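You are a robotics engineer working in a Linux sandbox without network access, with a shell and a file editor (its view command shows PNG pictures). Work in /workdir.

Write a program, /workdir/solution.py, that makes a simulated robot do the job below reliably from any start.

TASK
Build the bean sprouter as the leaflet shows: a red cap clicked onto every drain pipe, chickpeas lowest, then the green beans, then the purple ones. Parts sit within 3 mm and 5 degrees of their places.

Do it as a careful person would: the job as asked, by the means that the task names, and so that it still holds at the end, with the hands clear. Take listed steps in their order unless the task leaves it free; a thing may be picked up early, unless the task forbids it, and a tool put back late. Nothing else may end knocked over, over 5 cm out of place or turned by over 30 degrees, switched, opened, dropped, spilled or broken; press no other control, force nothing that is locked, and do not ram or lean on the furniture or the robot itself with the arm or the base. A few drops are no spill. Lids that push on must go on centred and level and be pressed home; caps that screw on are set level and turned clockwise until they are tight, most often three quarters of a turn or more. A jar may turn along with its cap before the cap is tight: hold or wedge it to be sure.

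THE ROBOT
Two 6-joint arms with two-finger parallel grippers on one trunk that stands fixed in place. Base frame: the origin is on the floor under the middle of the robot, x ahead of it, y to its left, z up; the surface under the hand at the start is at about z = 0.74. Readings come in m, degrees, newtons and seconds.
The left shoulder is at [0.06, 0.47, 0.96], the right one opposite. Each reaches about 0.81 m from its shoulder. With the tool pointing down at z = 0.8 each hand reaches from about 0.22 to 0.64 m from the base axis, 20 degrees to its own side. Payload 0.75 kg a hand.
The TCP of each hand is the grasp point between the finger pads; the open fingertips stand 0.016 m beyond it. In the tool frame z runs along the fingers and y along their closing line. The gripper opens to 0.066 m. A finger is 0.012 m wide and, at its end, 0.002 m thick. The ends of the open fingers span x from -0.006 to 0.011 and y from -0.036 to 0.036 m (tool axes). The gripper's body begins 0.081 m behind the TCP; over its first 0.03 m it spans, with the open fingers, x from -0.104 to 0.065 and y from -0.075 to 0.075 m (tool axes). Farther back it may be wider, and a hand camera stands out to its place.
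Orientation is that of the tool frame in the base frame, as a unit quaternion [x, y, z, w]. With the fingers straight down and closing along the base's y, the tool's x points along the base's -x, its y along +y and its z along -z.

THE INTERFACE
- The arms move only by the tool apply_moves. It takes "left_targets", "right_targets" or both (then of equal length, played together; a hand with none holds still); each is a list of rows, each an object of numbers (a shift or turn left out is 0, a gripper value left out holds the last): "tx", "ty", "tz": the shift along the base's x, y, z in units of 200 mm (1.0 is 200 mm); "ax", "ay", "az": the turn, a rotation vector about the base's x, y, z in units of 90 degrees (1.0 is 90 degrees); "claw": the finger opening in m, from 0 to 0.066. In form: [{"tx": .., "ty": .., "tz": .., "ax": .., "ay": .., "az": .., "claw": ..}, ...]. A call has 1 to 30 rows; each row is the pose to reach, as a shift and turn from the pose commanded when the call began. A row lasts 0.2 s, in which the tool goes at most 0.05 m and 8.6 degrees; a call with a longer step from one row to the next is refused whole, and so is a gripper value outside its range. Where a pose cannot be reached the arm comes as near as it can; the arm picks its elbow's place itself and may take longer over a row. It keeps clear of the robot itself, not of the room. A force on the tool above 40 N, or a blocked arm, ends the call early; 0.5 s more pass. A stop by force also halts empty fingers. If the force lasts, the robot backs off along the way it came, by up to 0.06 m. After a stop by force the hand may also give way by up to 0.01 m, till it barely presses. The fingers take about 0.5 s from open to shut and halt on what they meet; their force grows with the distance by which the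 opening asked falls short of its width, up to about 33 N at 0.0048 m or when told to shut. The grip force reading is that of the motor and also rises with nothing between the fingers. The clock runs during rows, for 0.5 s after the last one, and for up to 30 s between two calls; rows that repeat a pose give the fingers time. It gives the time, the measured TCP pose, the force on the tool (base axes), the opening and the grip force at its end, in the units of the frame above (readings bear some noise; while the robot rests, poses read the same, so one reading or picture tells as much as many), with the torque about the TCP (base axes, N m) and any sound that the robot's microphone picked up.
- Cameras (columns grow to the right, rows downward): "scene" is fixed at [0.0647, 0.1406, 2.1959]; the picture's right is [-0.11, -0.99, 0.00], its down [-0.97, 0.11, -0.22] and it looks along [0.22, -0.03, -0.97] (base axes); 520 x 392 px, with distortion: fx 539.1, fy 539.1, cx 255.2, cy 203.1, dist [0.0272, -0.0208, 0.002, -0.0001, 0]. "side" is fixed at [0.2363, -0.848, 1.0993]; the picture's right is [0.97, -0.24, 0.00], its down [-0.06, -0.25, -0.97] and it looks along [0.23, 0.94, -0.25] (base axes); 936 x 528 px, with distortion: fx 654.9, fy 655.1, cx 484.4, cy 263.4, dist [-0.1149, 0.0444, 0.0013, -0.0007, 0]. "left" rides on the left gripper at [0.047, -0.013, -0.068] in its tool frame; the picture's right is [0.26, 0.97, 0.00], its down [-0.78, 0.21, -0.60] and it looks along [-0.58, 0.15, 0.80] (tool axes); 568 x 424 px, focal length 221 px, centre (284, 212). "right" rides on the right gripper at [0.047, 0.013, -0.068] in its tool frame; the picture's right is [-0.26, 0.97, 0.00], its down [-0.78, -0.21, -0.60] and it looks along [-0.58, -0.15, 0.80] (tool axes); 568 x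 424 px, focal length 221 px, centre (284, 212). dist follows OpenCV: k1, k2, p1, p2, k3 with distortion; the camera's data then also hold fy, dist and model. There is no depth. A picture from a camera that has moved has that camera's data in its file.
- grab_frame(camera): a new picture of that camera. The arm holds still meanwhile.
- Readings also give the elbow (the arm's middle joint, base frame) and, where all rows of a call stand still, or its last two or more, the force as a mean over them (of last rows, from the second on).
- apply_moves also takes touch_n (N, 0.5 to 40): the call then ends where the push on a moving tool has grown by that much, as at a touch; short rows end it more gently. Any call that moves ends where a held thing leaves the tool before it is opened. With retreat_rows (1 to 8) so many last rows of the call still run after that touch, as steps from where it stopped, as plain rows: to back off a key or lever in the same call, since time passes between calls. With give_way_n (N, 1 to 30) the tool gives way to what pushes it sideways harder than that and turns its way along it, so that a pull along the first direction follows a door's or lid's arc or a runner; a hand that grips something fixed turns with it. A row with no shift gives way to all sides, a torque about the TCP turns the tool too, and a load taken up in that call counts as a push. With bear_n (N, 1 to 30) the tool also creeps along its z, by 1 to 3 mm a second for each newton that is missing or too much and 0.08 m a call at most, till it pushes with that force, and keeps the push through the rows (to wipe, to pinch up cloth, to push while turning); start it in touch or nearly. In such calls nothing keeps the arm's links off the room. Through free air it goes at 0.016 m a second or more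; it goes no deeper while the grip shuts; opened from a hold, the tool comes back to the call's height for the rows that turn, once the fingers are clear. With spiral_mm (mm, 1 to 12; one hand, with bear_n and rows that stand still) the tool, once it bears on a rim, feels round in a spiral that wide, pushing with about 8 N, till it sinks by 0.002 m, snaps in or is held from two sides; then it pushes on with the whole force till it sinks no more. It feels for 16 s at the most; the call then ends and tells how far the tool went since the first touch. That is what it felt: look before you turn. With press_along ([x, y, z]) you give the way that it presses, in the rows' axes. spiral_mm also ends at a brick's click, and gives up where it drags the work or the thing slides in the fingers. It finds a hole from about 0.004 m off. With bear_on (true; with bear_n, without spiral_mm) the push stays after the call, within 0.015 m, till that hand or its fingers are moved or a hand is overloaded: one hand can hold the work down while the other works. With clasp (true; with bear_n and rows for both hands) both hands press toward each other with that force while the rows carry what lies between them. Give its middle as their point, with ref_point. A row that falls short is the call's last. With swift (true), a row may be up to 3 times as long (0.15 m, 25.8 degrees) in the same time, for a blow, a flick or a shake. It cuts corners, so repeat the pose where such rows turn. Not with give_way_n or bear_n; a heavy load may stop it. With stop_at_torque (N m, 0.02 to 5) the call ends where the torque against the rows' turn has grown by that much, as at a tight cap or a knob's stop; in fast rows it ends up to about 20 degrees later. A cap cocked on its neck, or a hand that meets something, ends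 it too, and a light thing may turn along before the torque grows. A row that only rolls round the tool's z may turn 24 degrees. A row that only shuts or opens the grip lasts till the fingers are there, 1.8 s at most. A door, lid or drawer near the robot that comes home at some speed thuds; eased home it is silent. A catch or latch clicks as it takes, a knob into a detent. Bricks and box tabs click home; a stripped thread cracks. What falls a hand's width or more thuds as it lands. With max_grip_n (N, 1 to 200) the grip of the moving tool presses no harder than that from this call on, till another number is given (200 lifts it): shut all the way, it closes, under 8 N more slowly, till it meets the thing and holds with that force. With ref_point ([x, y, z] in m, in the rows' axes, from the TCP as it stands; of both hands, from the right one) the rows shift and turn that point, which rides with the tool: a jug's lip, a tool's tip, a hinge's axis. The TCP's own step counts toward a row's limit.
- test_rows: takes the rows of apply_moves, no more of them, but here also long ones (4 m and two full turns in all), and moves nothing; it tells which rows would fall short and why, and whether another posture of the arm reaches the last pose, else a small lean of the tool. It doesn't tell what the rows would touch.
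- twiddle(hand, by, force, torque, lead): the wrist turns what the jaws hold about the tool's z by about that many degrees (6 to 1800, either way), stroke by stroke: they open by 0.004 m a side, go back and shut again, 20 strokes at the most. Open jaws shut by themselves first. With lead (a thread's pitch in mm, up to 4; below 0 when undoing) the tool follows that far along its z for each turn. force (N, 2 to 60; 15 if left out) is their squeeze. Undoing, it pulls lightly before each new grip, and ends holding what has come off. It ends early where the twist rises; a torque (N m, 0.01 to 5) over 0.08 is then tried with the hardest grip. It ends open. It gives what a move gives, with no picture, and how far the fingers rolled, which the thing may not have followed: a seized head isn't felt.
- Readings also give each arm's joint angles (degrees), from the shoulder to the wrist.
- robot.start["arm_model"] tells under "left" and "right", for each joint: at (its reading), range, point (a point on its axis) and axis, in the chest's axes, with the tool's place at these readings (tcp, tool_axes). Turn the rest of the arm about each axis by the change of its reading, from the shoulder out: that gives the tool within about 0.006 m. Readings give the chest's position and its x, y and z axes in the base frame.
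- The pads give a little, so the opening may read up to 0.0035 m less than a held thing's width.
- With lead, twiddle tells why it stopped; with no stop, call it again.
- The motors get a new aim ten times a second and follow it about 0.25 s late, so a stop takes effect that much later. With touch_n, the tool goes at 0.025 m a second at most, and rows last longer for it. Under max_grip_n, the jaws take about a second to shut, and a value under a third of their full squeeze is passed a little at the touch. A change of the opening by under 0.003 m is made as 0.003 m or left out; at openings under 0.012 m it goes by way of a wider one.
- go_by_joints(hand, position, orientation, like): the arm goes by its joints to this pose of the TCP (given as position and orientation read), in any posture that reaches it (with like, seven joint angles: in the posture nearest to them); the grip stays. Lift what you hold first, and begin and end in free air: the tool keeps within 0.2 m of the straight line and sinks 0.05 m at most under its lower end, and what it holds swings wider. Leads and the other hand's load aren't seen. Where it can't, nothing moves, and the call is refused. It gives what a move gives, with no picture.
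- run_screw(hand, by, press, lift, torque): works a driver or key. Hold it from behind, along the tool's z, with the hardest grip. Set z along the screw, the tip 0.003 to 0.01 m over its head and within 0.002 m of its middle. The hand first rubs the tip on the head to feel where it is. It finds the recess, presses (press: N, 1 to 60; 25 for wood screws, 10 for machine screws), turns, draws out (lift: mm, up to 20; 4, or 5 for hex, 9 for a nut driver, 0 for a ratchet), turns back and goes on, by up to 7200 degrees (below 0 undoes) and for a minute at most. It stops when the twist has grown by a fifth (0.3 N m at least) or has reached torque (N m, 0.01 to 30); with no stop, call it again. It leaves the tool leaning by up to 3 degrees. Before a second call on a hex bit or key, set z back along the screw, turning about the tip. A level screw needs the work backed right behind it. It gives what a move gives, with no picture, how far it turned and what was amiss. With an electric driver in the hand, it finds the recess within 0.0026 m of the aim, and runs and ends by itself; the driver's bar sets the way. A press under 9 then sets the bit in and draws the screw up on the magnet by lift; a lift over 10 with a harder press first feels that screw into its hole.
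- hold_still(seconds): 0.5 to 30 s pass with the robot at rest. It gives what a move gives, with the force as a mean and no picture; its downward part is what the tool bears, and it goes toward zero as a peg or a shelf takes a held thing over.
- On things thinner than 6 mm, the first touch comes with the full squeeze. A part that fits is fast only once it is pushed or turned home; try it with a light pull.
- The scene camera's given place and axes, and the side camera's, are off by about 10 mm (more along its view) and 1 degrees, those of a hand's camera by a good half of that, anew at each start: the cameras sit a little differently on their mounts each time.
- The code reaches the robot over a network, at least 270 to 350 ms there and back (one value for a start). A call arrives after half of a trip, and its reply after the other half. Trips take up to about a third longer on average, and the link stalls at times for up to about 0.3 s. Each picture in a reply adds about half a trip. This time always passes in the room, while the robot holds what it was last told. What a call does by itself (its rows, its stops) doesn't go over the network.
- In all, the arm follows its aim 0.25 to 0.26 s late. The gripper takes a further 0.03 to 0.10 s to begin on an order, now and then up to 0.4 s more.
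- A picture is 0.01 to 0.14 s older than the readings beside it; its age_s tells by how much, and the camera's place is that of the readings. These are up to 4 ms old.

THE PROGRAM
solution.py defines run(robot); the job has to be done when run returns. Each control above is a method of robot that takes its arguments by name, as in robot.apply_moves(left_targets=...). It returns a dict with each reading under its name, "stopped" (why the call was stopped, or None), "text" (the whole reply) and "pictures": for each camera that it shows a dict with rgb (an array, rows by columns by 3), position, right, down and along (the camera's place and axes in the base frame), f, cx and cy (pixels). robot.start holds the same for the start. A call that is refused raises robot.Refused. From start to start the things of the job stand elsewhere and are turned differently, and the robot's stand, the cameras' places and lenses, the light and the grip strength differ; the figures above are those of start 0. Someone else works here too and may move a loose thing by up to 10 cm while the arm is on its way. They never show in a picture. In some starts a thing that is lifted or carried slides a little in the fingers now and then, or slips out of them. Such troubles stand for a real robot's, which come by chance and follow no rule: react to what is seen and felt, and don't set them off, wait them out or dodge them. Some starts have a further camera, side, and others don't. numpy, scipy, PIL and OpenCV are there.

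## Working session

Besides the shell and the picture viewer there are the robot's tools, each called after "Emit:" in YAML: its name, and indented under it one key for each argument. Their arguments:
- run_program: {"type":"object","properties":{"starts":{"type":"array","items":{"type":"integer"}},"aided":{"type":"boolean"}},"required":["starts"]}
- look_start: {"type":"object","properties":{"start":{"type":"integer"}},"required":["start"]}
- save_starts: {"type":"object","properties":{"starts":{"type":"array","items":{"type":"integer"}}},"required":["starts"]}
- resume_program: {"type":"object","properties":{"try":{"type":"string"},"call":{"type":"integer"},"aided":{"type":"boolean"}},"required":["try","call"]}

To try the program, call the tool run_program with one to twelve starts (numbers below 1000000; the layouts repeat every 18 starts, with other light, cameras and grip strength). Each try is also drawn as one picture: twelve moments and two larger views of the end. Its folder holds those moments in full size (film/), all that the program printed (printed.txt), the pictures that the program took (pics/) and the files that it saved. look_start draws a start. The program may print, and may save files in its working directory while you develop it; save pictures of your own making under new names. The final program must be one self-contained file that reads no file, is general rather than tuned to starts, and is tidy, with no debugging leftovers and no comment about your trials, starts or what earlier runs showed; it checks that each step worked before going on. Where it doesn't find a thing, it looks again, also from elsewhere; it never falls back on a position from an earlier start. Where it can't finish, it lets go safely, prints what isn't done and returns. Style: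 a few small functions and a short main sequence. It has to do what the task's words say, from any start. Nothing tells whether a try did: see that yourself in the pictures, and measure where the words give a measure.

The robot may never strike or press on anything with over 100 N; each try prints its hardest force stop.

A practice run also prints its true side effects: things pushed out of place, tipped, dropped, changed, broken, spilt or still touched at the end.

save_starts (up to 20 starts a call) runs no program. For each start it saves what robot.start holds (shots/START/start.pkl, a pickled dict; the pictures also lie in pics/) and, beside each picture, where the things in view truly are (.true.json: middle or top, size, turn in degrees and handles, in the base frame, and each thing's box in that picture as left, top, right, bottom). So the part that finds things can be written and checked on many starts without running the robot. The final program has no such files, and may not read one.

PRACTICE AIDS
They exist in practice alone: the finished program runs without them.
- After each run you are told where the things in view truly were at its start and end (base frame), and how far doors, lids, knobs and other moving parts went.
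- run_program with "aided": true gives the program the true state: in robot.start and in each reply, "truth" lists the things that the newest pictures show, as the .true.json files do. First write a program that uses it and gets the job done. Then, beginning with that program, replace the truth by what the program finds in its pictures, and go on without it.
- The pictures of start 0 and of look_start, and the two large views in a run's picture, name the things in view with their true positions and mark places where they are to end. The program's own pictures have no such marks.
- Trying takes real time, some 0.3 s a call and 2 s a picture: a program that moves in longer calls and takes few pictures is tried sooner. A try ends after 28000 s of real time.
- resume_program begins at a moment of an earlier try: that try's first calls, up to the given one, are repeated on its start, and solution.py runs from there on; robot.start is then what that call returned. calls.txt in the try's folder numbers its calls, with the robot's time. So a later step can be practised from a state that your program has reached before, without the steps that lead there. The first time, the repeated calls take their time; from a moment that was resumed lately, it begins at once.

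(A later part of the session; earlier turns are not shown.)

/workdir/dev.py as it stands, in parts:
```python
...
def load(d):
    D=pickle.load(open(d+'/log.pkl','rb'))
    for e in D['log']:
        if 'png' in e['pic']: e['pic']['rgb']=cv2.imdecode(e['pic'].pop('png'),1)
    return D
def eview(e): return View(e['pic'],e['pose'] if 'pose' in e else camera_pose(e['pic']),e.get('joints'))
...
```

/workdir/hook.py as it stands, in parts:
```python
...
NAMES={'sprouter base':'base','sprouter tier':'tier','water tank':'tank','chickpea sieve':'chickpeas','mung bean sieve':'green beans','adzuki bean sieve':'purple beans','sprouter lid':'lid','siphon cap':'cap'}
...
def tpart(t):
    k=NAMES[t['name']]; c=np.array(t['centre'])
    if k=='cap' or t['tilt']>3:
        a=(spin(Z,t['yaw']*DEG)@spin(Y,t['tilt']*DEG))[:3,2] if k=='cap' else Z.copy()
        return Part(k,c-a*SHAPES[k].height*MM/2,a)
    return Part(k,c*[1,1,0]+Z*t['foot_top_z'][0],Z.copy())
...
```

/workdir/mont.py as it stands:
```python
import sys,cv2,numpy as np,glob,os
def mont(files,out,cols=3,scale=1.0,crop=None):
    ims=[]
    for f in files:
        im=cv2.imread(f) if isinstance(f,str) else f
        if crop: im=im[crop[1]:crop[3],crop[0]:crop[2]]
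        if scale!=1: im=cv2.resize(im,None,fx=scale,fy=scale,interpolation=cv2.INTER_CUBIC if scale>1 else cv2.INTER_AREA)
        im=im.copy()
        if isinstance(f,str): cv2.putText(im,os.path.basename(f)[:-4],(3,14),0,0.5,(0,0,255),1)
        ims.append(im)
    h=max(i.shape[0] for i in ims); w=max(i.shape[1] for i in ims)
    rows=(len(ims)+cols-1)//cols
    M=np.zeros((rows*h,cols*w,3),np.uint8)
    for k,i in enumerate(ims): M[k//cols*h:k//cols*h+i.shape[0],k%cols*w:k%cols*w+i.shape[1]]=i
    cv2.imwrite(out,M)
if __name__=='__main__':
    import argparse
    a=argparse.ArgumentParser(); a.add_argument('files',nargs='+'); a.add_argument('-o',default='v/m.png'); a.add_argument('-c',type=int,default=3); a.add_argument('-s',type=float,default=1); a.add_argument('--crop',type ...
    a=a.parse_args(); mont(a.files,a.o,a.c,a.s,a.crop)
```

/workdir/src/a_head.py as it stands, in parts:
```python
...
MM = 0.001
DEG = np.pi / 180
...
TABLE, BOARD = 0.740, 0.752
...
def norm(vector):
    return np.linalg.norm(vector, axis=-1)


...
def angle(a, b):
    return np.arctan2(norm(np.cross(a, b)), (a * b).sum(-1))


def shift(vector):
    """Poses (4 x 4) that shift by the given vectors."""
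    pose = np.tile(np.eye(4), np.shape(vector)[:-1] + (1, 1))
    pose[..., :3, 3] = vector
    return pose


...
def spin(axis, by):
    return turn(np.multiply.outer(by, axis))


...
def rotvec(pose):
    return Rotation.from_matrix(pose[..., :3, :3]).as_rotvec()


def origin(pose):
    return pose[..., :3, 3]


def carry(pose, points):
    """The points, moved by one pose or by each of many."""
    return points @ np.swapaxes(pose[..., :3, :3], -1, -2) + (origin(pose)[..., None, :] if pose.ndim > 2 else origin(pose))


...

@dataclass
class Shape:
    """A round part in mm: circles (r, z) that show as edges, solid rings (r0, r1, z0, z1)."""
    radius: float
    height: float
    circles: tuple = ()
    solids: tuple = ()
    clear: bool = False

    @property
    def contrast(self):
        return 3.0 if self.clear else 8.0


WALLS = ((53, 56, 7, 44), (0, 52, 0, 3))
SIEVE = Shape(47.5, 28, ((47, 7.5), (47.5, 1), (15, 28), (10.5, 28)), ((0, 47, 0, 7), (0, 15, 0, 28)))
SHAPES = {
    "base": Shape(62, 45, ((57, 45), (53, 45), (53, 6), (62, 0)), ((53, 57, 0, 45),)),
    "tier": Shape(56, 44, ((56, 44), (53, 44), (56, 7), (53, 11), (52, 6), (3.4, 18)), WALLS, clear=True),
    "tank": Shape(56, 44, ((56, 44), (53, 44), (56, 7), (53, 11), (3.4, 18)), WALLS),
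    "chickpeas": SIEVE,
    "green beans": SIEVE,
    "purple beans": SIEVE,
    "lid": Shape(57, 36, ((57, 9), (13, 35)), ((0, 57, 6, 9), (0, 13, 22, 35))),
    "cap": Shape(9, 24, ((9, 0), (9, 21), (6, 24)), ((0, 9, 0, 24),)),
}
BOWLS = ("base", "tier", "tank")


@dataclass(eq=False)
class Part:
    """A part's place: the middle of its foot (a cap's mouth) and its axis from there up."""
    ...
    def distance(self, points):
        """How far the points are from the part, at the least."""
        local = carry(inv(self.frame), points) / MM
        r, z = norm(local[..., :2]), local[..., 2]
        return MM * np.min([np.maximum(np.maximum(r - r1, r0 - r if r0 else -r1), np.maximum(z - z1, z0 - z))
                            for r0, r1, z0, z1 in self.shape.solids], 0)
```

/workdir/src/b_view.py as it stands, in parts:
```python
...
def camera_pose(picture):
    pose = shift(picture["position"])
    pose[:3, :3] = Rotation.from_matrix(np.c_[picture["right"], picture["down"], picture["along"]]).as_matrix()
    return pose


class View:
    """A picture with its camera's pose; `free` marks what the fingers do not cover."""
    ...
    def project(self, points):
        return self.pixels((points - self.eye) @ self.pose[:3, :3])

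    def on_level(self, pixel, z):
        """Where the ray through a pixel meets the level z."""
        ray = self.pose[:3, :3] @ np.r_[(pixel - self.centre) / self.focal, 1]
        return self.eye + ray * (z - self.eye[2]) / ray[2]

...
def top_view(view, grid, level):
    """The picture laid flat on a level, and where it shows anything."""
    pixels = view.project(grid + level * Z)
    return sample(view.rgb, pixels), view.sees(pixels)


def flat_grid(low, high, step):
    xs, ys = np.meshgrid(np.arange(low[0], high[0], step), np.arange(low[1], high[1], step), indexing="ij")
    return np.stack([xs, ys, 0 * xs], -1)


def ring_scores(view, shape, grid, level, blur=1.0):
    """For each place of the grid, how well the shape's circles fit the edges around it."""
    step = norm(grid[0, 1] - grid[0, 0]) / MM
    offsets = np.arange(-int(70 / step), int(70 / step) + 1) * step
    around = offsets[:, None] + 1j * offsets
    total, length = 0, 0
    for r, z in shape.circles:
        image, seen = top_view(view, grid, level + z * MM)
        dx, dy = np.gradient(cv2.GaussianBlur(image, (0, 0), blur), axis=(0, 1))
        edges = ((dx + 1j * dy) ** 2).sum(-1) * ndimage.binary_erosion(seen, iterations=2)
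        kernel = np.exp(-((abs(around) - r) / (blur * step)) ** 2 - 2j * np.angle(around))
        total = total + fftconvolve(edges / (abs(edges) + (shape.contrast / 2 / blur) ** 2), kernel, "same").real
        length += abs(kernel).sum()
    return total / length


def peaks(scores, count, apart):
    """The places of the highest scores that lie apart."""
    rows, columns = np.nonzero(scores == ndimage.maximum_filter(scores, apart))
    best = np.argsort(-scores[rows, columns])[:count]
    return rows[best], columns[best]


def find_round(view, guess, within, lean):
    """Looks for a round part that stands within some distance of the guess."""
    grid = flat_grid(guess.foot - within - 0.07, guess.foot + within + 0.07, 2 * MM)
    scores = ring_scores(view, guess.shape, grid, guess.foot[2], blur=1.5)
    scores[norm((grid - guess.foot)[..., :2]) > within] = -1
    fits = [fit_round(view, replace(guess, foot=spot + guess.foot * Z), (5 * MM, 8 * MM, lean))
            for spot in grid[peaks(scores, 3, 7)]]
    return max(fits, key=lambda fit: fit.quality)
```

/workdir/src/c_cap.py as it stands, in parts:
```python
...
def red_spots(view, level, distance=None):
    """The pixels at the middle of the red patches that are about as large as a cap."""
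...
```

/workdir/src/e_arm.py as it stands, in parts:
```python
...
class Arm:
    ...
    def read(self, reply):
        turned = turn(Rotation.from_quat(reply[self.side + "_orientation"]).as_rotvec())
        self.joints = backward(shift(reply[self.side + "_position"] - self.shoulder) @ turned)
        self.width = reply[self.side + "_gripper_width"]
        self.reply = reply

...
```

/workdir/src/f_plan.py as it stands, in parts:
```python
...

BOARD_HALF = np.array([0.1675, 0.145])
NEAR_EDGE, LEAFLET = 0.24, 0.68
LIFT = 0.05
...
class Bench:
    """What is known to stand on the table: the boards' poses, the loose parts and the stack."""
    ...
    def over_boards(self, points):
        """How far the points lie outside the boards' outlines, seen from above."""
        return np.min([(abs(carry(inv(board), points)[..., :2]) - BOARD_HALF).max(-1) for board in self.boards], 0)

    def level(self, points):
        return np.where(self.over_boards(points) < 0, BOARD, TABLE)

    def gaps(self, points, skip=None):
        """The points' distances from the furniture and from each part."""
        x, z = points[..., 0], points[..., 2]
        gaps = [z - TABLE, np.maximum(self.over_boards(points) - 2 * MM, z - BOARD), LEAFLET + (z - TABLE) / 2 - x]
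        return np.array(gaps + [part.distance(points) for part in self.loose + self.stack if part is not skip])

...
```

View /workdir/v/m.png

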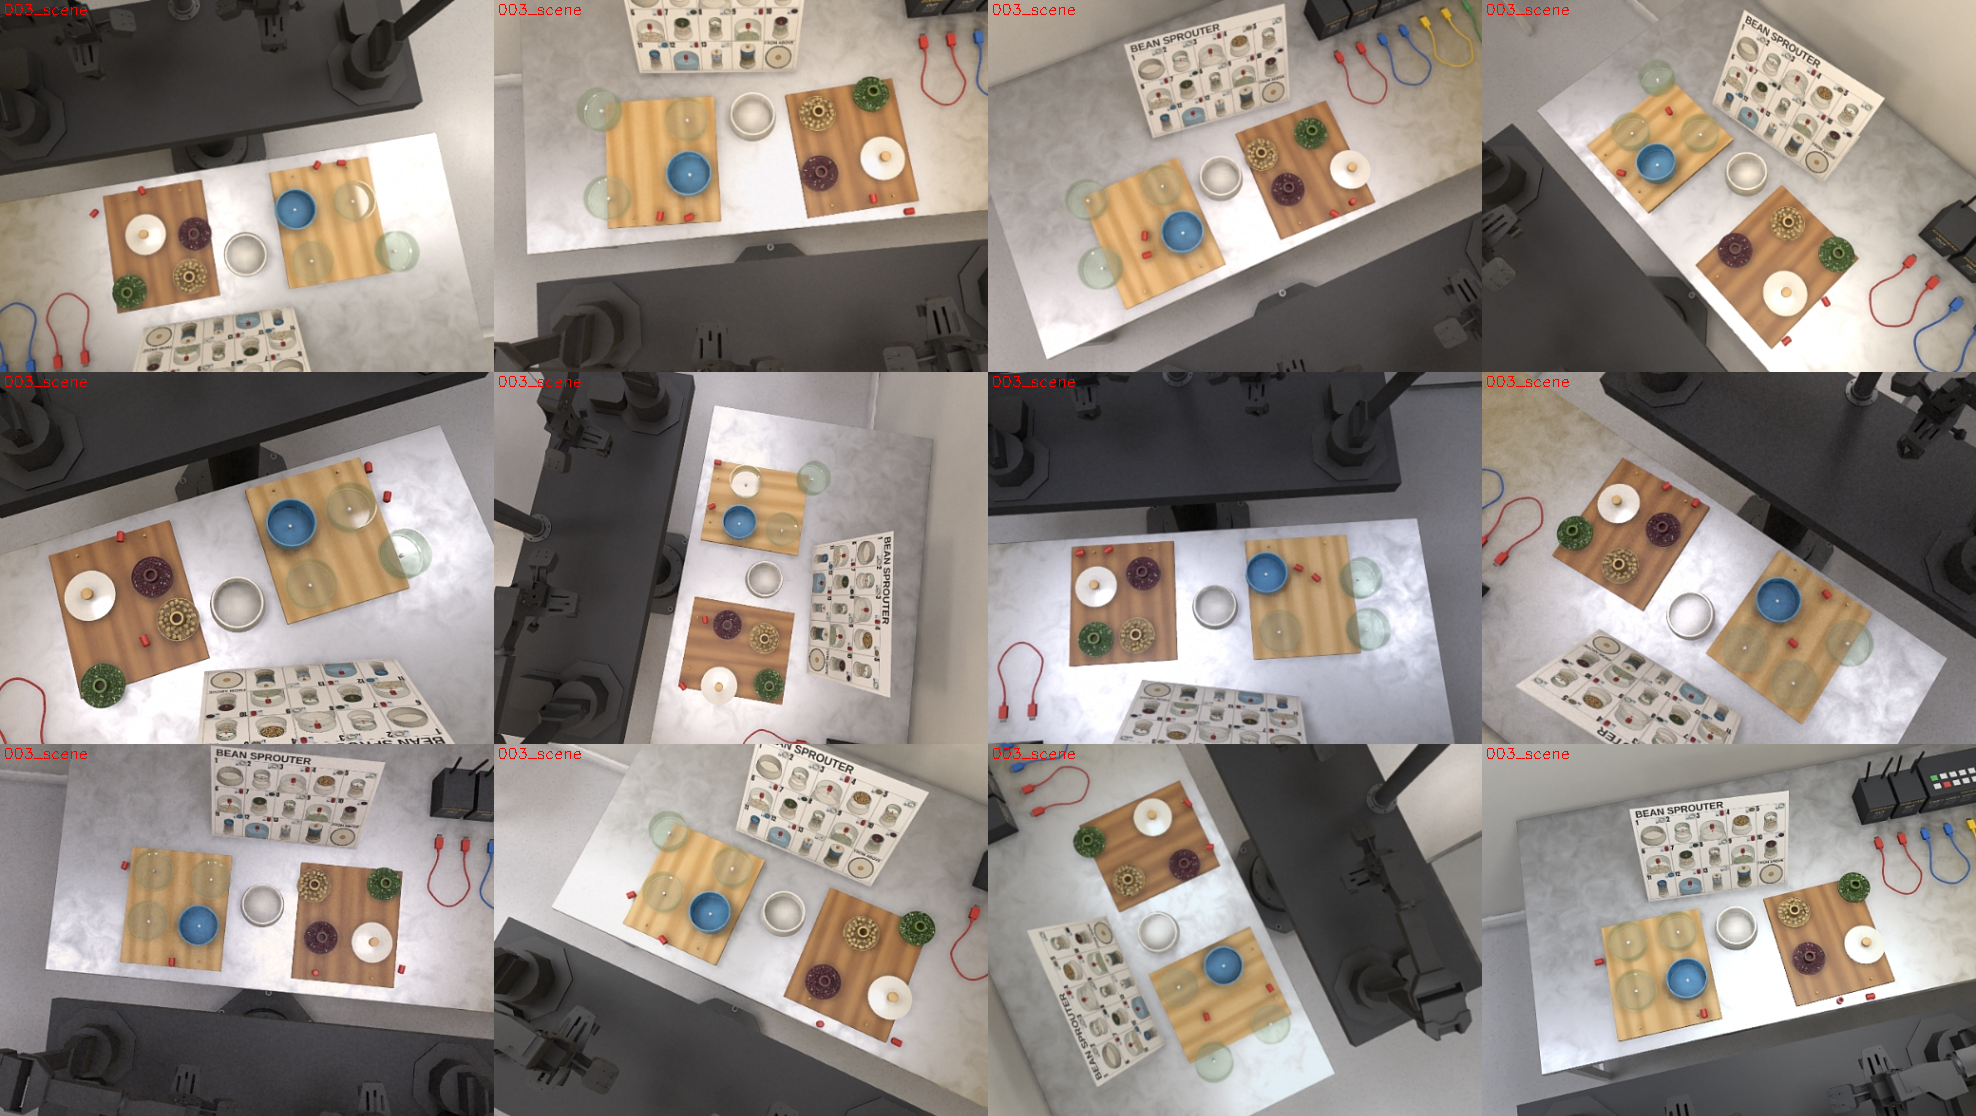

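```bash
cd /workdir
cat > scn.py <<'E'
from dev import *
def scenes(shots=False):
    for d in sorted(glob.glob('runs/013_*'))+['runs/008_start0','runs/008_start10']+sorted(glob.glob('runs/0[2-9]?_*'))[::1]:
        try: D=load(d)
        except Exception: continue
        e=D['log'][0]
        if e['cam']=='scene' and e.get('truth'): yield d,eview(e),e['truth']+[t for t in D['start']['truth'] if 'board' in t['name']]
    if shots:
        for k in range(36):
            s=pickle.load(open(f'shots/{k}/start.pkl','rb')); p=s['pictures']['scene']
            yield f'shot{k}',View(p,camera_pose(p)),json.load(open(f'shots/{k}/pics/000_scene.true.json'))['things']
E
cat > t8.py <<'E'
from scn import *
grid=flat_grid((.2,-.62),(.74,.62),2.5*MM); ims=[]; F={}
for d,v,T in scenes():
    parts=[tpart(t) for t in T if t['name'] in NAMES]
    im,seen=top_view(v,grid,BOARD+.015)
    blue=cv2.blur((im[...,2]-im[...,0]).clip(0,60),(40,40)); t=[p for p in parts if p.kind=='tank'][0]; off=grid[np.unravel_index(blue.argmax(),blue.shape)]-t.foot; off[2]=0
    ok=seen&(im.max(2)<250)&(np.ptp(im,axis=2)<.25*im.max(2))&(im.max(2)>120); white=np.median(im[ok],0)
    lg=np.log((im+5)/(white+5)); f=np.stack([lg[...,1],lg[...,0]-lg[...,1],lg[...,2]-lg[...,1]],-1)
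    print(d,off/MM,white)
    for p in parts:
        if p.kind=='cap': continue
        r=norm((grid-p.foot-off)[...,:2]); m=(r<.04)&(r>.018); F.setdefault(p.kind,[]).append(np.r_[f[m].mean(0),f[m].std(0)[0]])
    for t in T:
        if 'board' in t['name']:
            m=norm((grid-np.array(t['centre'])-off)[...,:2])<.14
            for p in parts: m&=p.distance(grid-off+Z*(BOARD+.003))>.02
            F.setdefault(t['name'],[]).append(np.r_[np.median(f[m],0),f[m].std(0)[0]])
    ims.append((im/white*200).clip(0,255)[::-1,::-1,::-1].astype(np.uint8))
for k,f in F.items(): f=np.array(f); print(k,f.min(0),np.median(f,0),f.max(0))
mont(ims,'v/m.png',3,1.3)
E
python3 t8.py
```

```text
runs/013_start37 [ 1.  30.5  0. ] [193.   184.25 173.9 ]
runs/013_start38 [31.   0.5  0. ] [201.25 187.63 172.07]
runs/013_start39 [11.  35.5  0. ] [177.93 167.19 157.81]
runs/013_start40 [-1.  -9.5  0. ] [193.39 184.13 175.78]
runs/013_start41 [17.5  8.   0. ] [195.56 189.84 190.52]
runs/013_start42 [-9.5 14.5  0. ] [205.62 196.3  196.48]
runs/013_start43 [11.5  2.5  0. ] [191.   191.44 202.92]
runs/013_start45 [-13.5 -17.    0. ] [184.38 178.15 178.25]
runs/013_start47 [ 30.5 -13.    0. ] [191.7  184.79 188.92]
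runs/013_start48 [ 10.5 -20.5   0. ] [191.65 186.47 183.15]
runs/013_start49 [ 35.5 -18.    0. ] [185.12 184.22 181.12]
runs/013_start50 [-19.5   2.    0. ] [188.44 186.91 185.75]
runs/008_start0 [ 31. -11.   0.] [213.   199.06 183.08]
runs/008_start10 [ 1.5 15.5  0. ] [185.12 178.72 168.  ]
base [-0.12 -0.01 -0.05  0.07] [ 0.02  0.01 -0.03  0.1 ] [0.24 0.02 0.02 0.14]
tier [-0.29 -0.06 -0.3   0.04] [-0.11  0.1  -0.25  0.05] [ 0.13  0.13 -0.06  0.2 ]
chickpeas [-0.51  0.15 -0.36  0.15] [-0.43  0.16 -0.33  0.2 ] [-0.31  0.17 -0.29  0.22]
green beans [-0.84 -0.21 -0.5   0.13] [-0.74 -0.19 -0.44  0.16] [-0.61 -0.13 -0.35  0.29]
purple beans [-1.32  0.32  0.05  0.15] [-1.17  0.36  0.07  0.21] [-0.99  0.41  0.11  0.27]
tank [-0.64 -0.46  0.23  0.08] [-0.45 -0.43  0.26  0.11] [-0.28 -0.39  0.28  0.18]
lid [ 0.12 -0.03 -0.06  0.04] [ 0.19  0.   -0.03  0.07] [ 0.3   0.03 -0.    0.1 ]
light bamboo board [-0.24  0.17 -0.38  0.05] [-0.08  0.18 -0.35  0.06] [ 0.02  0.19 -0.33  0.09]
dark bamboo board [-0.47  0.24 -0.37  0.06] [-0.39  0.26 -0.31  0.06] [-0.28  0.29 -0.26  0.08]
```

View /workdir/v/m.png

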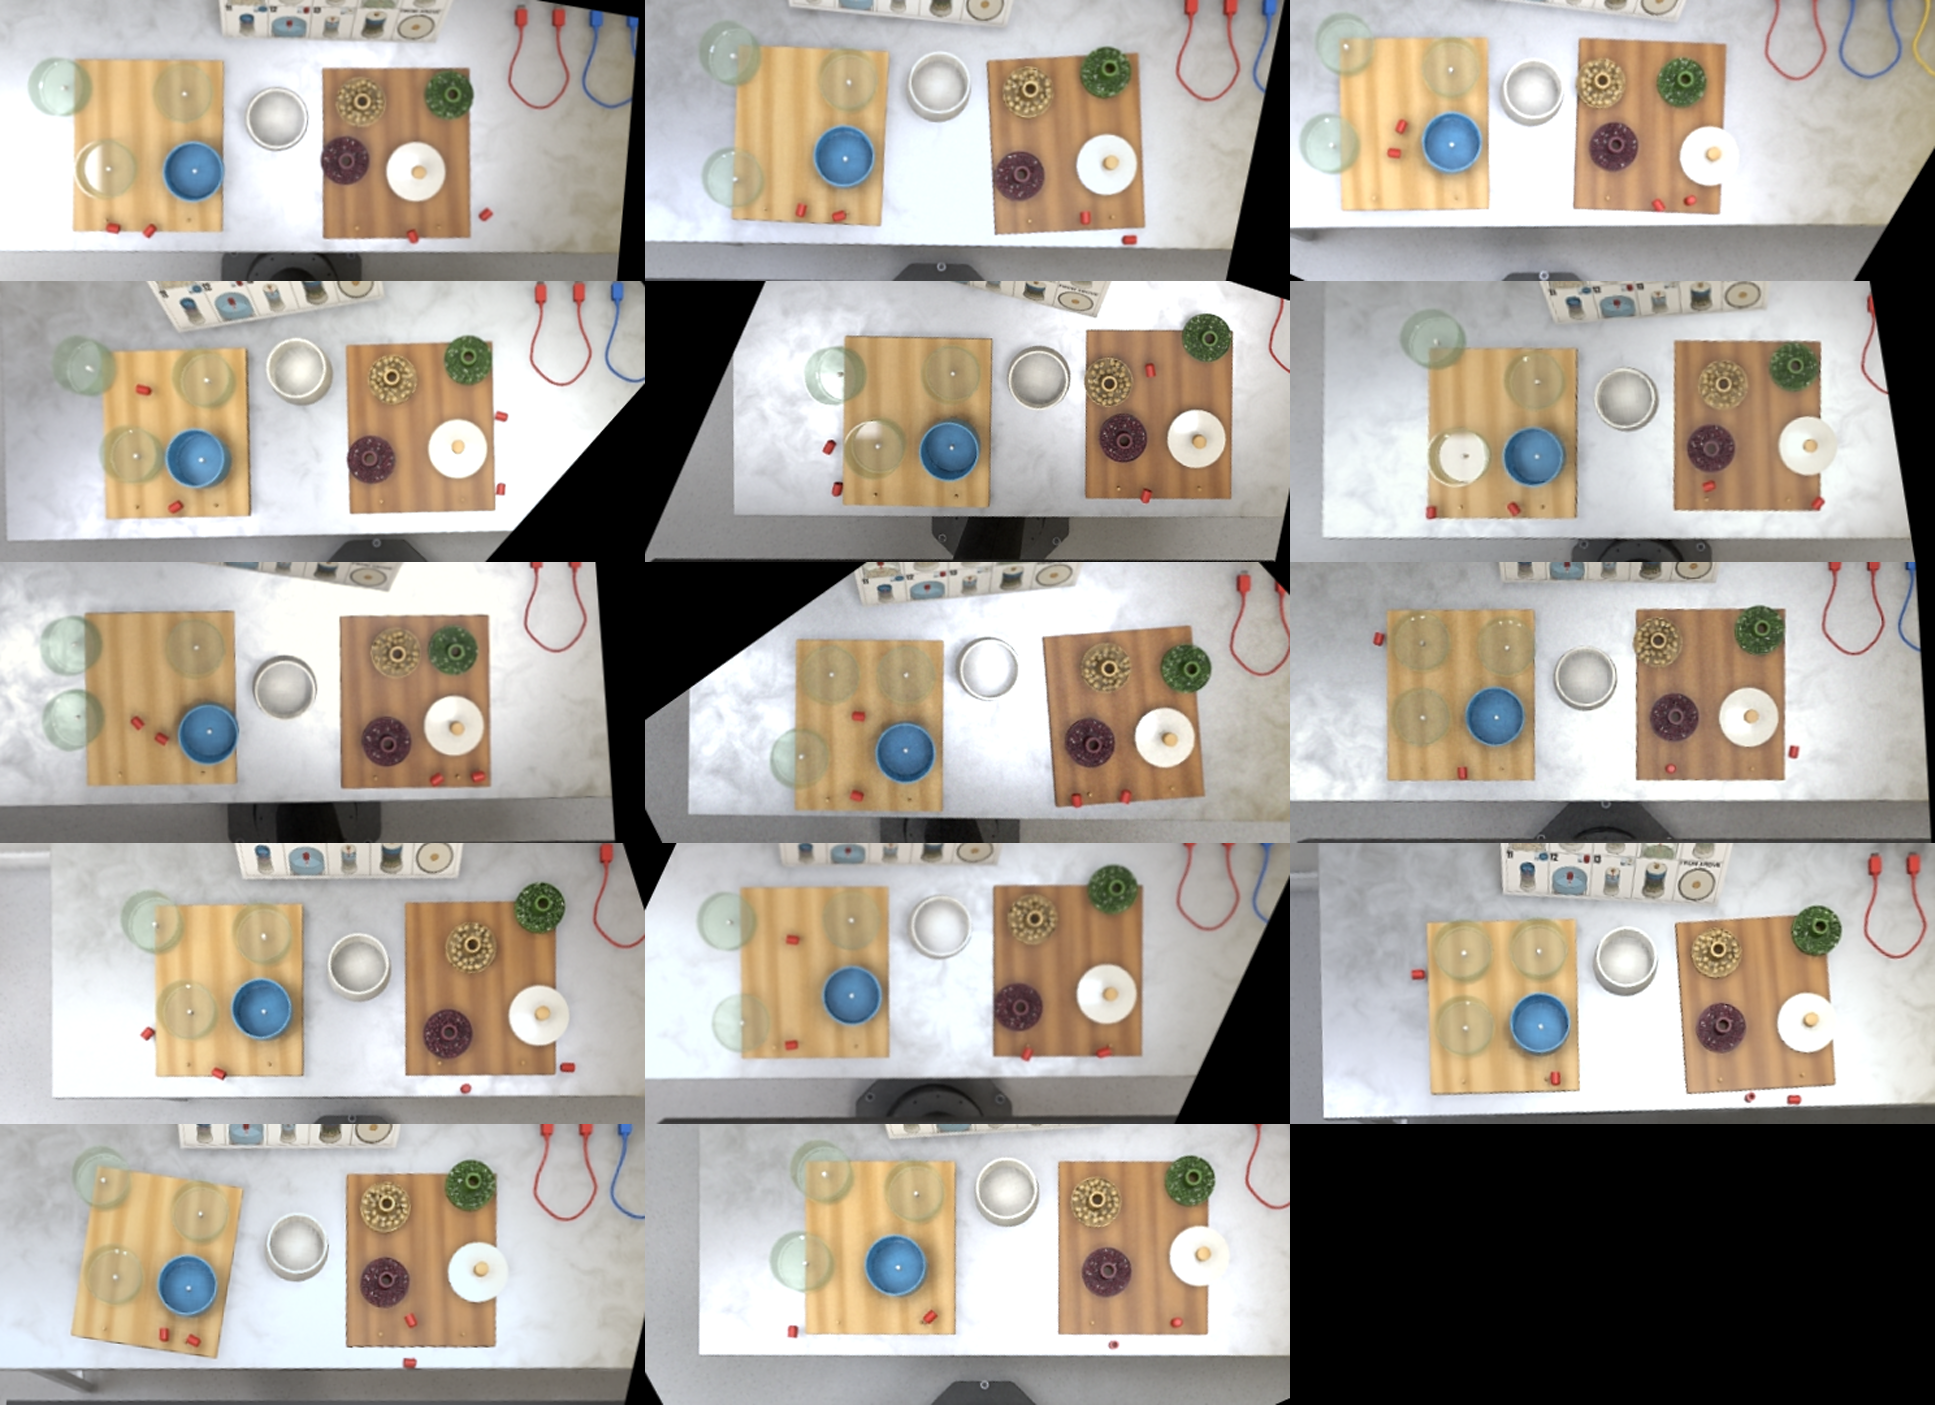

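```bash
cd /workdir && python3 - <<'E'
s=open('src/a_head.py').read()
a=s.index('@dataclass\nclass Shape'); b=s.index('BOWLS = ')
s=s[:a]+'''@dataclass
class Shape:
    """A round part in mm: circles (r, z) that show as edges, solid rings (r0, r1, z0, z1)
    and discs (r, z) with their tint (the logarithms of red and of blue over green)."""
    radius: float
    height: float
    circles: tuple
    solids: tuple
    tints: tuple = ()
    clear: bool = False

    @property
    def contrast(self):
        return 3.0 if self.clear else 8.0


WHITE, WOOD = (0.04, -0.05), (0.24, -0.36)
WALLS = ((53, 56, 7, 44), (0, 52, 0, 3), (0, 4, 0, 18))
SIEVE = 47.5, 28, ((47, 7.5), (47.5, 1), (15, 28), (10.5, 28)), ((0, 47, 0, 7), (0, 15, 0, 28))
SHAPES = {
    "tank": Shape(56, 44, ((56, 44), (53, 44), (56, 7), (53, 11), (3.4, 18)), WALLS, ((45, 20, (-0.4, 0.24)),)),
    "green beans": Shape(*SIEVE, ((45, 10, (-0.15, -0.46)),)),
    "purple beans": Shape(*SIEVE, ((45, 10, (0.4, 0.05)),)),
    "lid": Shape(57, 36, ((57, 9), (13, 35)), ((0, 57, 6, 9), (0, 13, 22, 35)), ((55, 9, WHITE), (11, 35, WOOD))),
    "base": Shape(62, 45, ((57, 45), (53, 45), (53, 6), (62, 0)), ((53, 57, 0, 45),), ((45, 20, WHITE),)),
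    "chickpeas": Shape(*SIEVE, ((45, 10, (0.2, -0.35)),)),
    "tier": Shape(56, 44, ((56, 44), (53, 44), (56, 7), (53, 11), (52, 6), (3.4, 18)), WALLS, clear=True),
    "cap": Shape(9, 24, ((9, 0), (9, 21), (6, 24)), ((0, 9, 0, 24),)),
}
'''+s[b:]
open('src/a_head.py','w').write(s)
s=open('src/b_view.py').read()
s=s.replace('''def peaks(scores''','''def tint_scores(view, grid, level, radius, tint):
    """For each place of the grid, how near the colour around it is to a tint."""
    size = 2 * int(0.75 * radius / norm(grid[0, 1] - grid[0, 0])) + 1
    logs = np.log(top_view(view, grid, level)[0] + 5)
    return np.exp(-(norm(cv2.blur(logs[..., ::2] - logs[..., 1:2], (size, size)) - tint) / 0.28) ** 2)


def part_scores(view, shape, grid, level):
    scores = ring_scores(view, shape, grid, level).clip(0)
    for r, z, tint in shape.tints:
        scores *= tint_scores(view, grid, level + z * MM, r * MM, tint)
    return scores


def peaks(scores''')
s=s.replace("level, blur=1.0):","level, blur=1.3):").replace("scores = ring_scores(view, guess.shape, grid, guess.foot[2], blur=1.5)","scores = part_scores(view, guess.shape, grid, guess.foot[2])")
open('src/b_view.py','w').write(s)
E
cat > src/d_survey.py <<'E'


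# ---------------------------------------------------------------- the table as a whole

AREA = flat_grid((0.18, -0.68), (0.78, 0.68), 2.5 * MM)
BOARD_HALF = np.array([0.1675, 0.145])


def find_boards(view):
    """The poses of the two rectangles of a board's size that cover the most wood."""
    grid = flat_grid((-0.75, -0.75), (0.75, 0.75), 2.5 * MM)
    size = tuple(np.round(BOARD_HALF[::-1] / (1.25 * MM)).astype(int) | 1)
    found = []
    for yaw in np.arange(-30, 30.1, 1.5) * DEG:
        spots = grid[170:-170] @ spin(Z, -yaw)[:3, :3] + AREA.mean((0, 1))
        wood = cv2.blur((tint_scores(view, spots, BOARD, 0, WOOD) - 0.55).clip(-0.1, 0.1), size)
        rows, columns = peaks(wood, 2, 101)
        found += [(score, shift(spot) @ spin(Z, yaw)) for score, spot in zip(wood[rows, columns], spots[rows, columns])]
    boards = [pose for _, pose in sorted(found, key=lambda board: -board[0])]
    return boards[0], next(pose for pose in boards if norm(origin(pose) - origin(boards[0])) > 0.25)


def spot_parts(view, bench, kinds):
    """The parts of the given kinds that a picture of the whole table shows beside the stack."""
    parts, inside = [], bench.within(AREA)
    free = inside & ~bench.behind_stack(view, AREA + BOARD * Z)
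    for kind, shape in list(SHAPES.items())[:-1]:
        scores = part_scores(view, shape, AREA, BOARD) if kind in kinds else 0
        for _ in range(kinds.count(kind)):
            best = np.unravel_index((scores * free).argmax(), free.shape)
            if scores[best] * free[best] > 0.05:
                parts.append(Part(kind, AREA[best] + bench.level(AREA[best]) * Z, Z, scores[best]))
                free &= norm(AREA - AREA[best]) > (shape.radius + 35) * MM
    for pixel in red_spots(view, BOARD + 9 * MM) if "cap" in kinds else ():
        spot = view.on_level(pixel, BOARD + 9 * MM)
        if bench.within(spot) and not bench.behind_stack(view, spot, 0):
            parts.append(Part("cap", spot + (bench.level(spot) - spot[2]) * Z, Z))
    return parts
E
python3 - <<'E'
s=open('/workdir/src/f_plan.py').read()
s=s.replace("BOARD_HALF = np.array([0.1675, 0.145])\n","")
s=s.replace('''    def gaps(self''','''    def within(self, points):
        """Whether the points lie in the part of the table where the job's things may be."""
        middle = origin(np.mean(self.boards, 0))
        return (abs(points - middle)[..., :2] < (0.23, 0.55)).all(-1)

    def behind_stack(self, view, points, room=0.03):
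        """Whether the stack covers the points in a picture, or comes within some room of them."""
        covered = [norm((points - view.on_level(view.project(part.top), BOARD))[..., :2]) for part in self.stack]
        return np.min(covered + [norm(points) + 1], 0) < SHAPES["base"].radius * MM + room

    def gaps(self''')
open('/workdir/src/f_plan.py','w').write(s)
E
cat > t9.py <<'E'
from scn import *
ALL=['base','tank','lid','chickpeas','green beans','purple beans']+['tier']*3+['cap']*4
Q={}
for d,v,T in scenes(len(sys.argv)>1):
    t0=time.time(); b=Bench(); b.boards=find_boards(v); t1=time.time(); P=spot_parts(v,b,ALL); t2=time.time()
    true=[tpart(t) for t in T if t['name'] in NAMES]; near=lambda p:min([q for q in true if q.kind==p.kind] or [Part('cap',Z*9,Z)],key=lambda q:norm(q.middle-p.middle))
    A=np.array([p.middle for p in P]); B=np.array([near(p).middle for p in P]); z=A[:,0]+1j*A[:,1]; w=B[:,0]+1j*B[:,1]; ok=abs(z-w-np.median((z-w).real)-1j*np.median((z-w).imag))<.03
    c=np.polyfit(z[ok],w[ok],1); err=abs(np.polyval(c,z)-w)/MM
    be=[]
    for t in T:
        if 'board' in t['name']:
            p=min(b.boards,key=lambda p:norm(origin(p)[:2]-t['centre'][:2])); be+=[abs(np.polyval(c,p[0,3]+1j*p[1,3])-complex(*t['centre'][:2]))/MM,(rotvec(p)[2]+np.angle(c[0]))/DEG-t['yaw']-90]
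    print(d[-8:],len(P),'max %.0f'%err[err<20].max(),'bad',[(p.kind,round(e),round(p.quality,2)) for p,e in zip(P,err) if e>20],'board',np.round(be,1),'%.1f %.1f'%(t1-t0,t2-t1))
    if 'shot' not in d:
        for p in P: Q.setdefault(p.kind,[]).append(p.quality)
print({k:np.percentile(q,[0,50]).round(2).tolist() for k,q in Q.items()})
E
python3 t9.py 1
```

```text
_start37 14 max 4 bad [('tier', 679, np.float64(0.65)), ('cap', 224, 0.0)] board [0.7 0.3 0.4 0.8] 1.8 1.2
_start38 11 max 8 bad [('tier', 675, np.float64(0.64)), ('cap', 453, 0.0)] board [169.4  32.9   1.4  -0.1] 1.2 1.2
_start39 14 max 7 bad [('tier', 663, np.float64(0.65)), ('cap', 448, 0.0), ('cap', 62, 0.0)] board [  4.4  -1.2 149.1  23.8] 1.4 1.3
_start40 13 max 8 bad [('chickpeas', 524, np.float64(0.41)), ('tier', 696, np.float64(0.69))] board [ 1.9 -2.8  3.3  1.7] 1.3 1.2
_start41 15 max 5 bad [('cap', 266, 0.0), ('cap', 352, 0.0)] board [  3.1  -0.1 146.5 -29.6] 1.2 1.2
_start42 13 max 6 bad [] board [1.3 1.6 1.4 0.1] 1.3 1.1
_start43 13 max 10 bad [('tier', 682, np.float64(0.76)), ('cap', 425, 0.0)] board [166.3  29.1   2.4  -0.9] 1.2 1.2
_start45 13 max 4 bad [('tier', 678, np.float64(0.63))] board [2.6 0.5 0.5 0. ] 1.1 1.0
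_start47 12 max 4 bad [('green beans', 201, np.float64(0.08)), ('lid', 461, np.float64(0.23)), ('chickpeas', 456, np.float64(0.35))] board [582.7 -30.  185.8 -30. ] 1.3 1.1
_start48 14 max 6 bad [('cap', 293, 0.0)] board [ 0.4 -0.4  1.9  1.1] 1.2 1.3
_start49 12 max 5 bad [('tier', 683, np.float64(0.66)), ('cap', 449, 0.0)] board [170.8  29.6   3.2  -1.9] 1.3 1.3
_start50 12 max 8 bad [] board [1.2 0.1 1.1 1.1] 1.2 1.2
8_start0 13 max 7 bad [('tier', 699, np.float64(0.65))] board [ 1.9 -0.   1.8 -0. ] 1.2 1.0
_start10 13 max 3 bad [('chickpeas', 516, np.float64(0.44)), ('tier', 681, np.float64(0.56)), ('cap', 426, 0.0), ('cap', 154, 0.0)] board [147.4 -29.9   2.2   0.1] 1.2 1.1
shot0 14 max 11 bad [('lid', 339, np.float64(0.26)), ('chickpeas', 449, np.float64(0.44)), ('tier', 468, np.float64(0.46)), ('tier', 153, np.float64(0.41)), ('cap', 459, 0.0), ('cap', 68, 0.0)] board [  2.1  -0.2 161.7  38.8] 1.2 1.1
shot1 13 max 3 bad [('base', 521, np.float64(0.55)), ('tier', 204, np.float64(0.54)), ('tier', 489, np.float64(0.41))] board [ 3.2 -1.6  6.   0.4] 1.2 1.1
shot2 13 max 0 bad [('tank', 116, np.float64(0.75)), ('green beans', 527, np.float64(0.07)), ('purple beans', 126, np.float64(0.63)), ('lid', 404, np.float64(0.24)), ('chickpeas', 95, np.float64(0.32)), ('tier', 257, np.float64(0.44)), ('tier', 379, np.float64(0.4)), ('tier', 328, np.float64(0.38)), ('cap', 176, 0.0), ('cap', 159, 0.0), ('cap', 192, 0.0), ('cap', 232, 0.0)] board [ 88.9 -25.6  91.4  26.9] 1.1 1.1
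shot3 13 max 4 bad [('cap', 334, 0.0)] board [  2.6  -0.1 146.3  24.9] 1.2 1.1
shot4 13 max 5 bad [('chickpeas', 490, np.float64(0.42))] board [ 5.  -2.6  4.4  0.4] 1.3 1.1
shot5 13 max 16 bad [('lid', 207, np.float64(0.13)), ('chickpeas', 104, np.float64(0.28)), ('tier', 200, np.float64(0.45)), ('cap', 304, 0.0)] board [  1.1   0.7 160.4 -30.3] 1.2 1.2
shot6 12 max 10 bad [('tier', 677, np.float64(0.57))] board [2.6 0.2 1.  0.2] 1.2 1.1
shot7 12 max 4 bad [('base', 410, np.float64(0.46)), ('tier', 676, np.float64(0.59))] board [ 1.2 -1.6  0.5  2.9] 1.1 1.0
shot8 11 max 7 bad [('base', 537, np.float64(0.61)), ('tier', 208, np.float64(0.62))] board [1.4 0.2 0.3 0.2] 0.9 0.8
shot9 13 max 20 bad [('chickpeas', 543, np.float64(0.38)), ('tier', 682, np.float64(0.66)), ('tier', 472, np.float64(0.5))] board [ 1.7 -0.   3.  -1. ] 1.0 1.1
shot10 12 max 5 bad [('chickpeas', 517, np.float64(0.45)), ('tier', 681, np.float64(0.57)), ('cap', 426, 0.0)] board [146.7 -29.9   1.4   0.1] 1.2 1.1
shot11 12 max 19 bad [('purple beans', 186, np.float64(0.14)), ('base', 520, np.float64(0.58)), ('tier', 101, np.float64(0.48)), ('tier', 23, np.float64(0.42))] board [5.8 1.3 3.1 1.3] 1.1 1.1
shot12 13 max 5 bad [('chickpeas', 588, np.float64(0.36)), ('tier', 684, np.float64(0.71))] board [ 3.8 -0.4  1.7 -0.4] 1.1 1.1
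shot13 11 max 9 bad [('lid', 377, np.float64(0.2)), ('tier', 679, np.float64(0.62)), ('cap', 444, 0.0)] board [  2.9  -3.6 196.   29.4] 1.1 1.1
shot14 13 max 5 bad [('tier', 101, np.float64(0.56)), ('tier', 235, np.float64(0.48))] board [ 2. -1.  2. -0.] 1.2 1.2
shot15 11 max 5 bad [('lid', 340, np.float64(0.25)), ('tier', 680, np.float64(0.64)), ('tier', 138, np.float64(0.45))] board [209.5  25.4   4.9  -0.6] 1.2 1.2
shot16 11 max 4 bad [('lid', 438, np.float64(0.21)), ('tier', 135, np.float64(0.52))] board [194.8 -18.3   1.3   1.2] 1.2 1.2
shot17 12 max 13 bad [('green beans', 526, np.float64(0.08)), ('purple beans', 21, np.float64(0.12)), ('lid', 143, np.float64(0.15)), ('chickpeas', 483, np.float64(0.31)), ('tier', 107, np.float64(0.49)), ('tier', 233, np.float64(0.45)), ('tier', 458, np.float64(0.39))] board [  4.8   1.1 522.2  -1.9] 1.2 1.1
shot18 12 max 6 bad [('tier', 698, np.float64(0.68)), ('tier', 108, np.float64(0.49))] board [ 90.  -13.1   3.9   0.4] 1.1 1.0
shot19 12 max 9 bad [('tier', 682, np.float64(0.66)), ('tier', 106, np.float64(0.46))] board [187.1 -21.3   2.8   0.2] 1.1 1.0
shot20 11 max 15 bad [('green beans', 708, np.float64(0.09)), ('lid', 378, np.float64(0.34)), ('tier', 132, np.float64(0.62)), ('tier', 259, np.float64(0.38)), ('tier', 113, np.float64(0.35))] board [168.3 -28.2 575.6 -34.2] 1.1 0.9
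shot21 12 max 11 bad [('lid', 309, np.float64(0.33)), ('tier', 659, np.float64(0.62))] board [  2.7  -0.5 151.3  29. ] 0.9 0.8
shot22 14 max 4 bad [('tier', 683, np.float64(0.65)), ('cap', 233, 0.0)] board [  2.   -0.8 179.   30.7] 1.3 0.8
shot23 14 max 15 bad [('tier', 23, np.float64(0.52)), ('cap', 308, 0.0)] board [148.5 -26.4   1.7   0.1] 0.9 0.8
shot24 13 max 3 bad [('tier', 679, np.float64(0.66))] board [0.6 0.1 2.9 0.1] 1.0 1.0
shot25 13 max 3 bad [('base', 410, np.float64(0.54)), ('tier', 171, np.float64(0.57))] board [ 0.8  0.5  1.4 -1. ] 1.1 0.8
shot26 12 max 4 bad [('cap', 443, 0.0)] board [  1.7   0.1 152.2  28.6] 0.9 0.8
shot27 14 max 20 bad [('purple beans', 25, np.float64(0.12)), ('chickpeas', 541, np.float64(0.39)), ('tier', 688, np.float64(0.68)), ('cap', 106, 0.0)] board [1.9 1.  3.1 1.5] 0.9 0.8
shot28 10 max 8 bad [('cap', 429, 0.0)] board [188.4  30.4 148.3 -25.1] 1.0 0.9
shot29 14 max 15 bad [('tier', 663, np.float64(0.65)), ('cap', 75, 0.0)] board [3.2 0.8 0.2 0.8] 1.0 0.9
shot30 13 max 4 bad [('chickpeas', 522, np.float64(0.35)), ('tier', 686, np.float64(0.71))] board [ 2.3 -1.5  1.7  1.5] 1.0 0.9
shot31 13 max 6 bad [('lid', 378, np.float64(0.24)), ('tier', 675, np.float64(0.6))] board [ 1.9 -1.4  2.  -1.4] 0.9 0.9
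shot32 12 max 8 bad [('lid', 377, np.float64(0.19)), ('base', 522, np.float64(0.52)), ('chickpeas', 340, np.float64(0.5)), ('tier', 106, np.float64(0.57)), ('tier', 95, np.float64(0.47)), ('tier', 481, np.float64(0.46))] board [  5.8   0.1 200.4  14.6] 1.2 1.1
shot33 12 max 3 bad [('purple beans', 211, np.float64(0.11)), ('base', 495, np.float64(0.45)), ('tier', 265, np.float64(0.42)), ('cap', 268, 0.0)] board [226.6  24.8   5.6   0.3] 1.0 0.8
shot34 13 max 17 bad [('lid', 458, np.float64(0.23)), ('chickpeas', 83, np.float64(0.41)), ('tier', 696, np.float64(0.65))] board [202.9 -29.2   1.4  -0.7] 0.9 0.8
shot35 12 max 7 bad [('chickpeas', 26, np.float64(0.36)), ('tier', 703, np.float64(0.49))] board [ 3.8 -0.1  4.7 -0.1] 0.9 0.8
{'tank': [0.79, 0.89], 'green beans': [0.08, 0.75], 'purple beans': [0.78, 0.85], 'lid': [0.23, 0.86], 'base': [0.7, 0.77], 'chickpeas': [0.28, 0.45], 'tier': [0.51, 0.65], 'cap': [0.0, 0.0]}/workdir/t9.py:8: RankWarning: Polyfit may be poorly conditioned
  c=np.polyfit(z[ok],w[ok],1); err=abs(np.polyval(c,z)-w)/MM
```

```bash
cd /workdir && python3 - <<'E'
s=open('src/b_view.py').read()
s=s.replace("total, length = 0, 0\n","scores = []\n")
s=s.replace('''        total = total + fftconvolve(edges / (abs(edges) + (shape.contrast / 2 / blur) ** 2), kernel, "same").real
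        length += abs(kernel).sum()
    return total / length''','''        edges /= abs(edges) + (shape.contrast / 2 / blur) ** 2
        scores.append(fftconvolve(edges, kernel, "same").real / abs(kernel).sum())
    return np.mean(scores, 0)''')
open('src/b_view.py','w').write(s)
s=open('src/d_survey.py').read()
a=s.index('def find_boards'); b=s.index('def spot_parts')
s=s[:a]+'''def find_boards(view):
    """The poses of the two rectangles of a board's size that cover the most wood."""
    turns = spin(Z, np.arange(-30, 30.1, 1.5) * DEG)
    grids = [carry(shift(0.48 * X) @ pose, flat_grid((-0.4, -0.7), (0.4, 0.7), 2.5 * MM)) for pose in turns]
    wood = np.array([(tint_scores(view, grid, BOARD, 0, WOOD) - 0.7).clip(-0.1, 0.1) for grid in grids])
    wood = ndimage.uniform_filter(wood, np.r_[1, np.round(BOARD_HALF / (1.25 * MM)).astype(int) | 1])
    for _ in range(2):
        way, row, column = np.unravel_index(wood.argmax(), wood.shape)
        yield shift(grids[way][row, column]) @ turns[way]
        wood -= [norm(grid - grids[way][row, column]) < 0.25 for grid in grids]


'''+s[b:]
s=s.replace('''    parts, inside = [], bench.within(AREA)
    free = inside & ~bench.behind_stack(view, AREA + BOARD * Z)
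''','''    parts, free = [], bench.likely(AREA) * ~bench.behind_stack(view, AREA)
''').replace("free &= norm","free *= norm").replace("if bench.within(spot) and","if bench.likely(spot) > 0.3 and").replace("Z, scores[best]))","Z, scores[best] * free[best]))")
s=s.replace("* Z, Z))\n    return parts","* Z, Z, bench.likely(spot)))\n    return parts")
open('src/d_survey.py','w').write(s)
s=open('src/f_plan.py').read()
a=s.index('    def within'); b=s.index('    def behind_stack')
s=s[:a]+'''    def likely(self, points):
        """How likely the job's things are at the points: on the boards or not far from them."""
        beyond = (points[..., 0] - origin(np.mean(self.boards, 0))[0]).clip(0) / 0.24
        return np.exp(-(self.over_boards(points).clip(0) / 0.15) ** 2 - beyond ** 12)

'''+s[b:]
open('src/f_plan.py','w').write(s)
s=open('t9.py').read()
s=s.replace("b.boards=find_boards(v)","b.boards=list(find_boards(v))").replace("round(p.quality,2)","round(float(p.quality),2)").replace("for d,v,T in scenes(len(sys.argv)>1):","for d,v,T in scenes(len(sys.argv)>1):")
s=s.replace("    if 'shot' not in d:","""    P2=spot_parts(v,b,ALL+ALL[:7]); print('      second',{k[:4]:round(float(min(p.quality for p in P2 if p.kind==k)/min(p.quality for p in P if p.kind==k)),2) for k in ALL[:7]}) if 0 else 0
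    sec={}
    for k in ALL[:7]:
        sc=part_scores(v,SHAPES[k],AREA,BOARD)*b.likely(AREA); order=list(SHAPES)
        for p in P:
            if p.kind!='cap' and order.index(p.kind)<=order.index(k): sc*=norm((AREA-p.foot)[...,:2])>(p.shape.radius+35)*MM
        Q.setdefault('false '+k,[]).append(sc.max()) if 'shot' not in d else 0
    if 'shot' not in d:""").replace("    P2=spot_parts(v,b,ALL+ALL[:7]); ","    ").replace("[0,50]","[0,50,100]")
open('t9.py','w').write(s)
E
python3 t9.py
```

```text
_start37 14 max 8 bad [('cap', 225, 1.0)] board [ 1.3 -1.2  1.5  0.8] 2.5 1.3
_start38 13 max 8 bad [] board [ 2.2 -0.1  2.1 -0.1] 2.3 1.0
_start39 13 max 7 bad [('cap', 63, 1.0)] board [ 1.8  0.4  2.1 -0.1] 4.1 2.5
_start40 13 max 9 bad [] board [ 1.7  1.7  2.7 -1.3] 4.7 2.4
_start41 14 max 4 bad [('cap', 267, 0.66)] board [0.7 1.4 0.4 1.9] 3.7 1.4
_start42 13 max 2 bad [('base', 331, 0.6), ('tier', 180, 0.55)] board [ 1.3  1.6  1.6 -1.4] 2.7 1.6
_start43 11 max 8 bad [('green beans', 506, 0.06), ('lid', 518, 0.17), ('chickpeas', 507, 0.33), ('tier', 102, 0.33)] board [  6.    0.4 488.2   0.4] 3.9 1.3
_start45 13 max 20 bad [] board [ 4.  -1.   4.1  0. ] 4.2 1.4
_start47 13 max 10 bad [] board [ 3.1 -0.1  1.  -1.6] 2.3 1.3
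_start48 14 max 6 bad [('cap', 294, 0.77)] board [ 0.6 -0.4  3.   1.1] 2.3 1.3
_start49 13 max 2 bad [('base', 412, 0.52), ('tier', 153, 0.48)] board [ 3.5 -0.3  3.6 -0.3] 3.1 1.2
_start50 12 max 8 bad [] board [ 0.9 -1.4  2.  -0.4] 2.4 1.3
8_start0 13 max 7 bad [] board [ 0.9 -0.   2.4 -0. ] 2.3 1.2
_start10 13 max 9 bad [('chickpeas', 384, 0.55), ('cap', 154, 1.0)] board [ 1.6 -0.   1.8 -0. ] 2.2 1.4
{'false base': [0.28, 0.41, 0.56], 'false tank': [0.01, 0.02, 0.05], 'false lid': [0.16, 0.21, 0.27], 'false chickpeas': [0.24, 0.37, 0.54], 'false green beans': [0.04, 0.1, 0.16], 'false purple beans': [0.07, 0.14, 0.2], 'false tier': [0.29, 0.41, 0.5], 'tank': [0.78, 0.87, 0.94], 'green beans': [0.06, 0.74, 0.79], 'purple beans': [0.09, 0.79, 0.82], 'lid': [0.17, 0.84, 0.92], 'base': [0.49, 0.56, 0.63], 'chickpeas': [0.33, 0.55, 0.66], 'tier': [0.32, 0.66, 0.79], 'cap': [0.66, 1.0, 1.0]}
```

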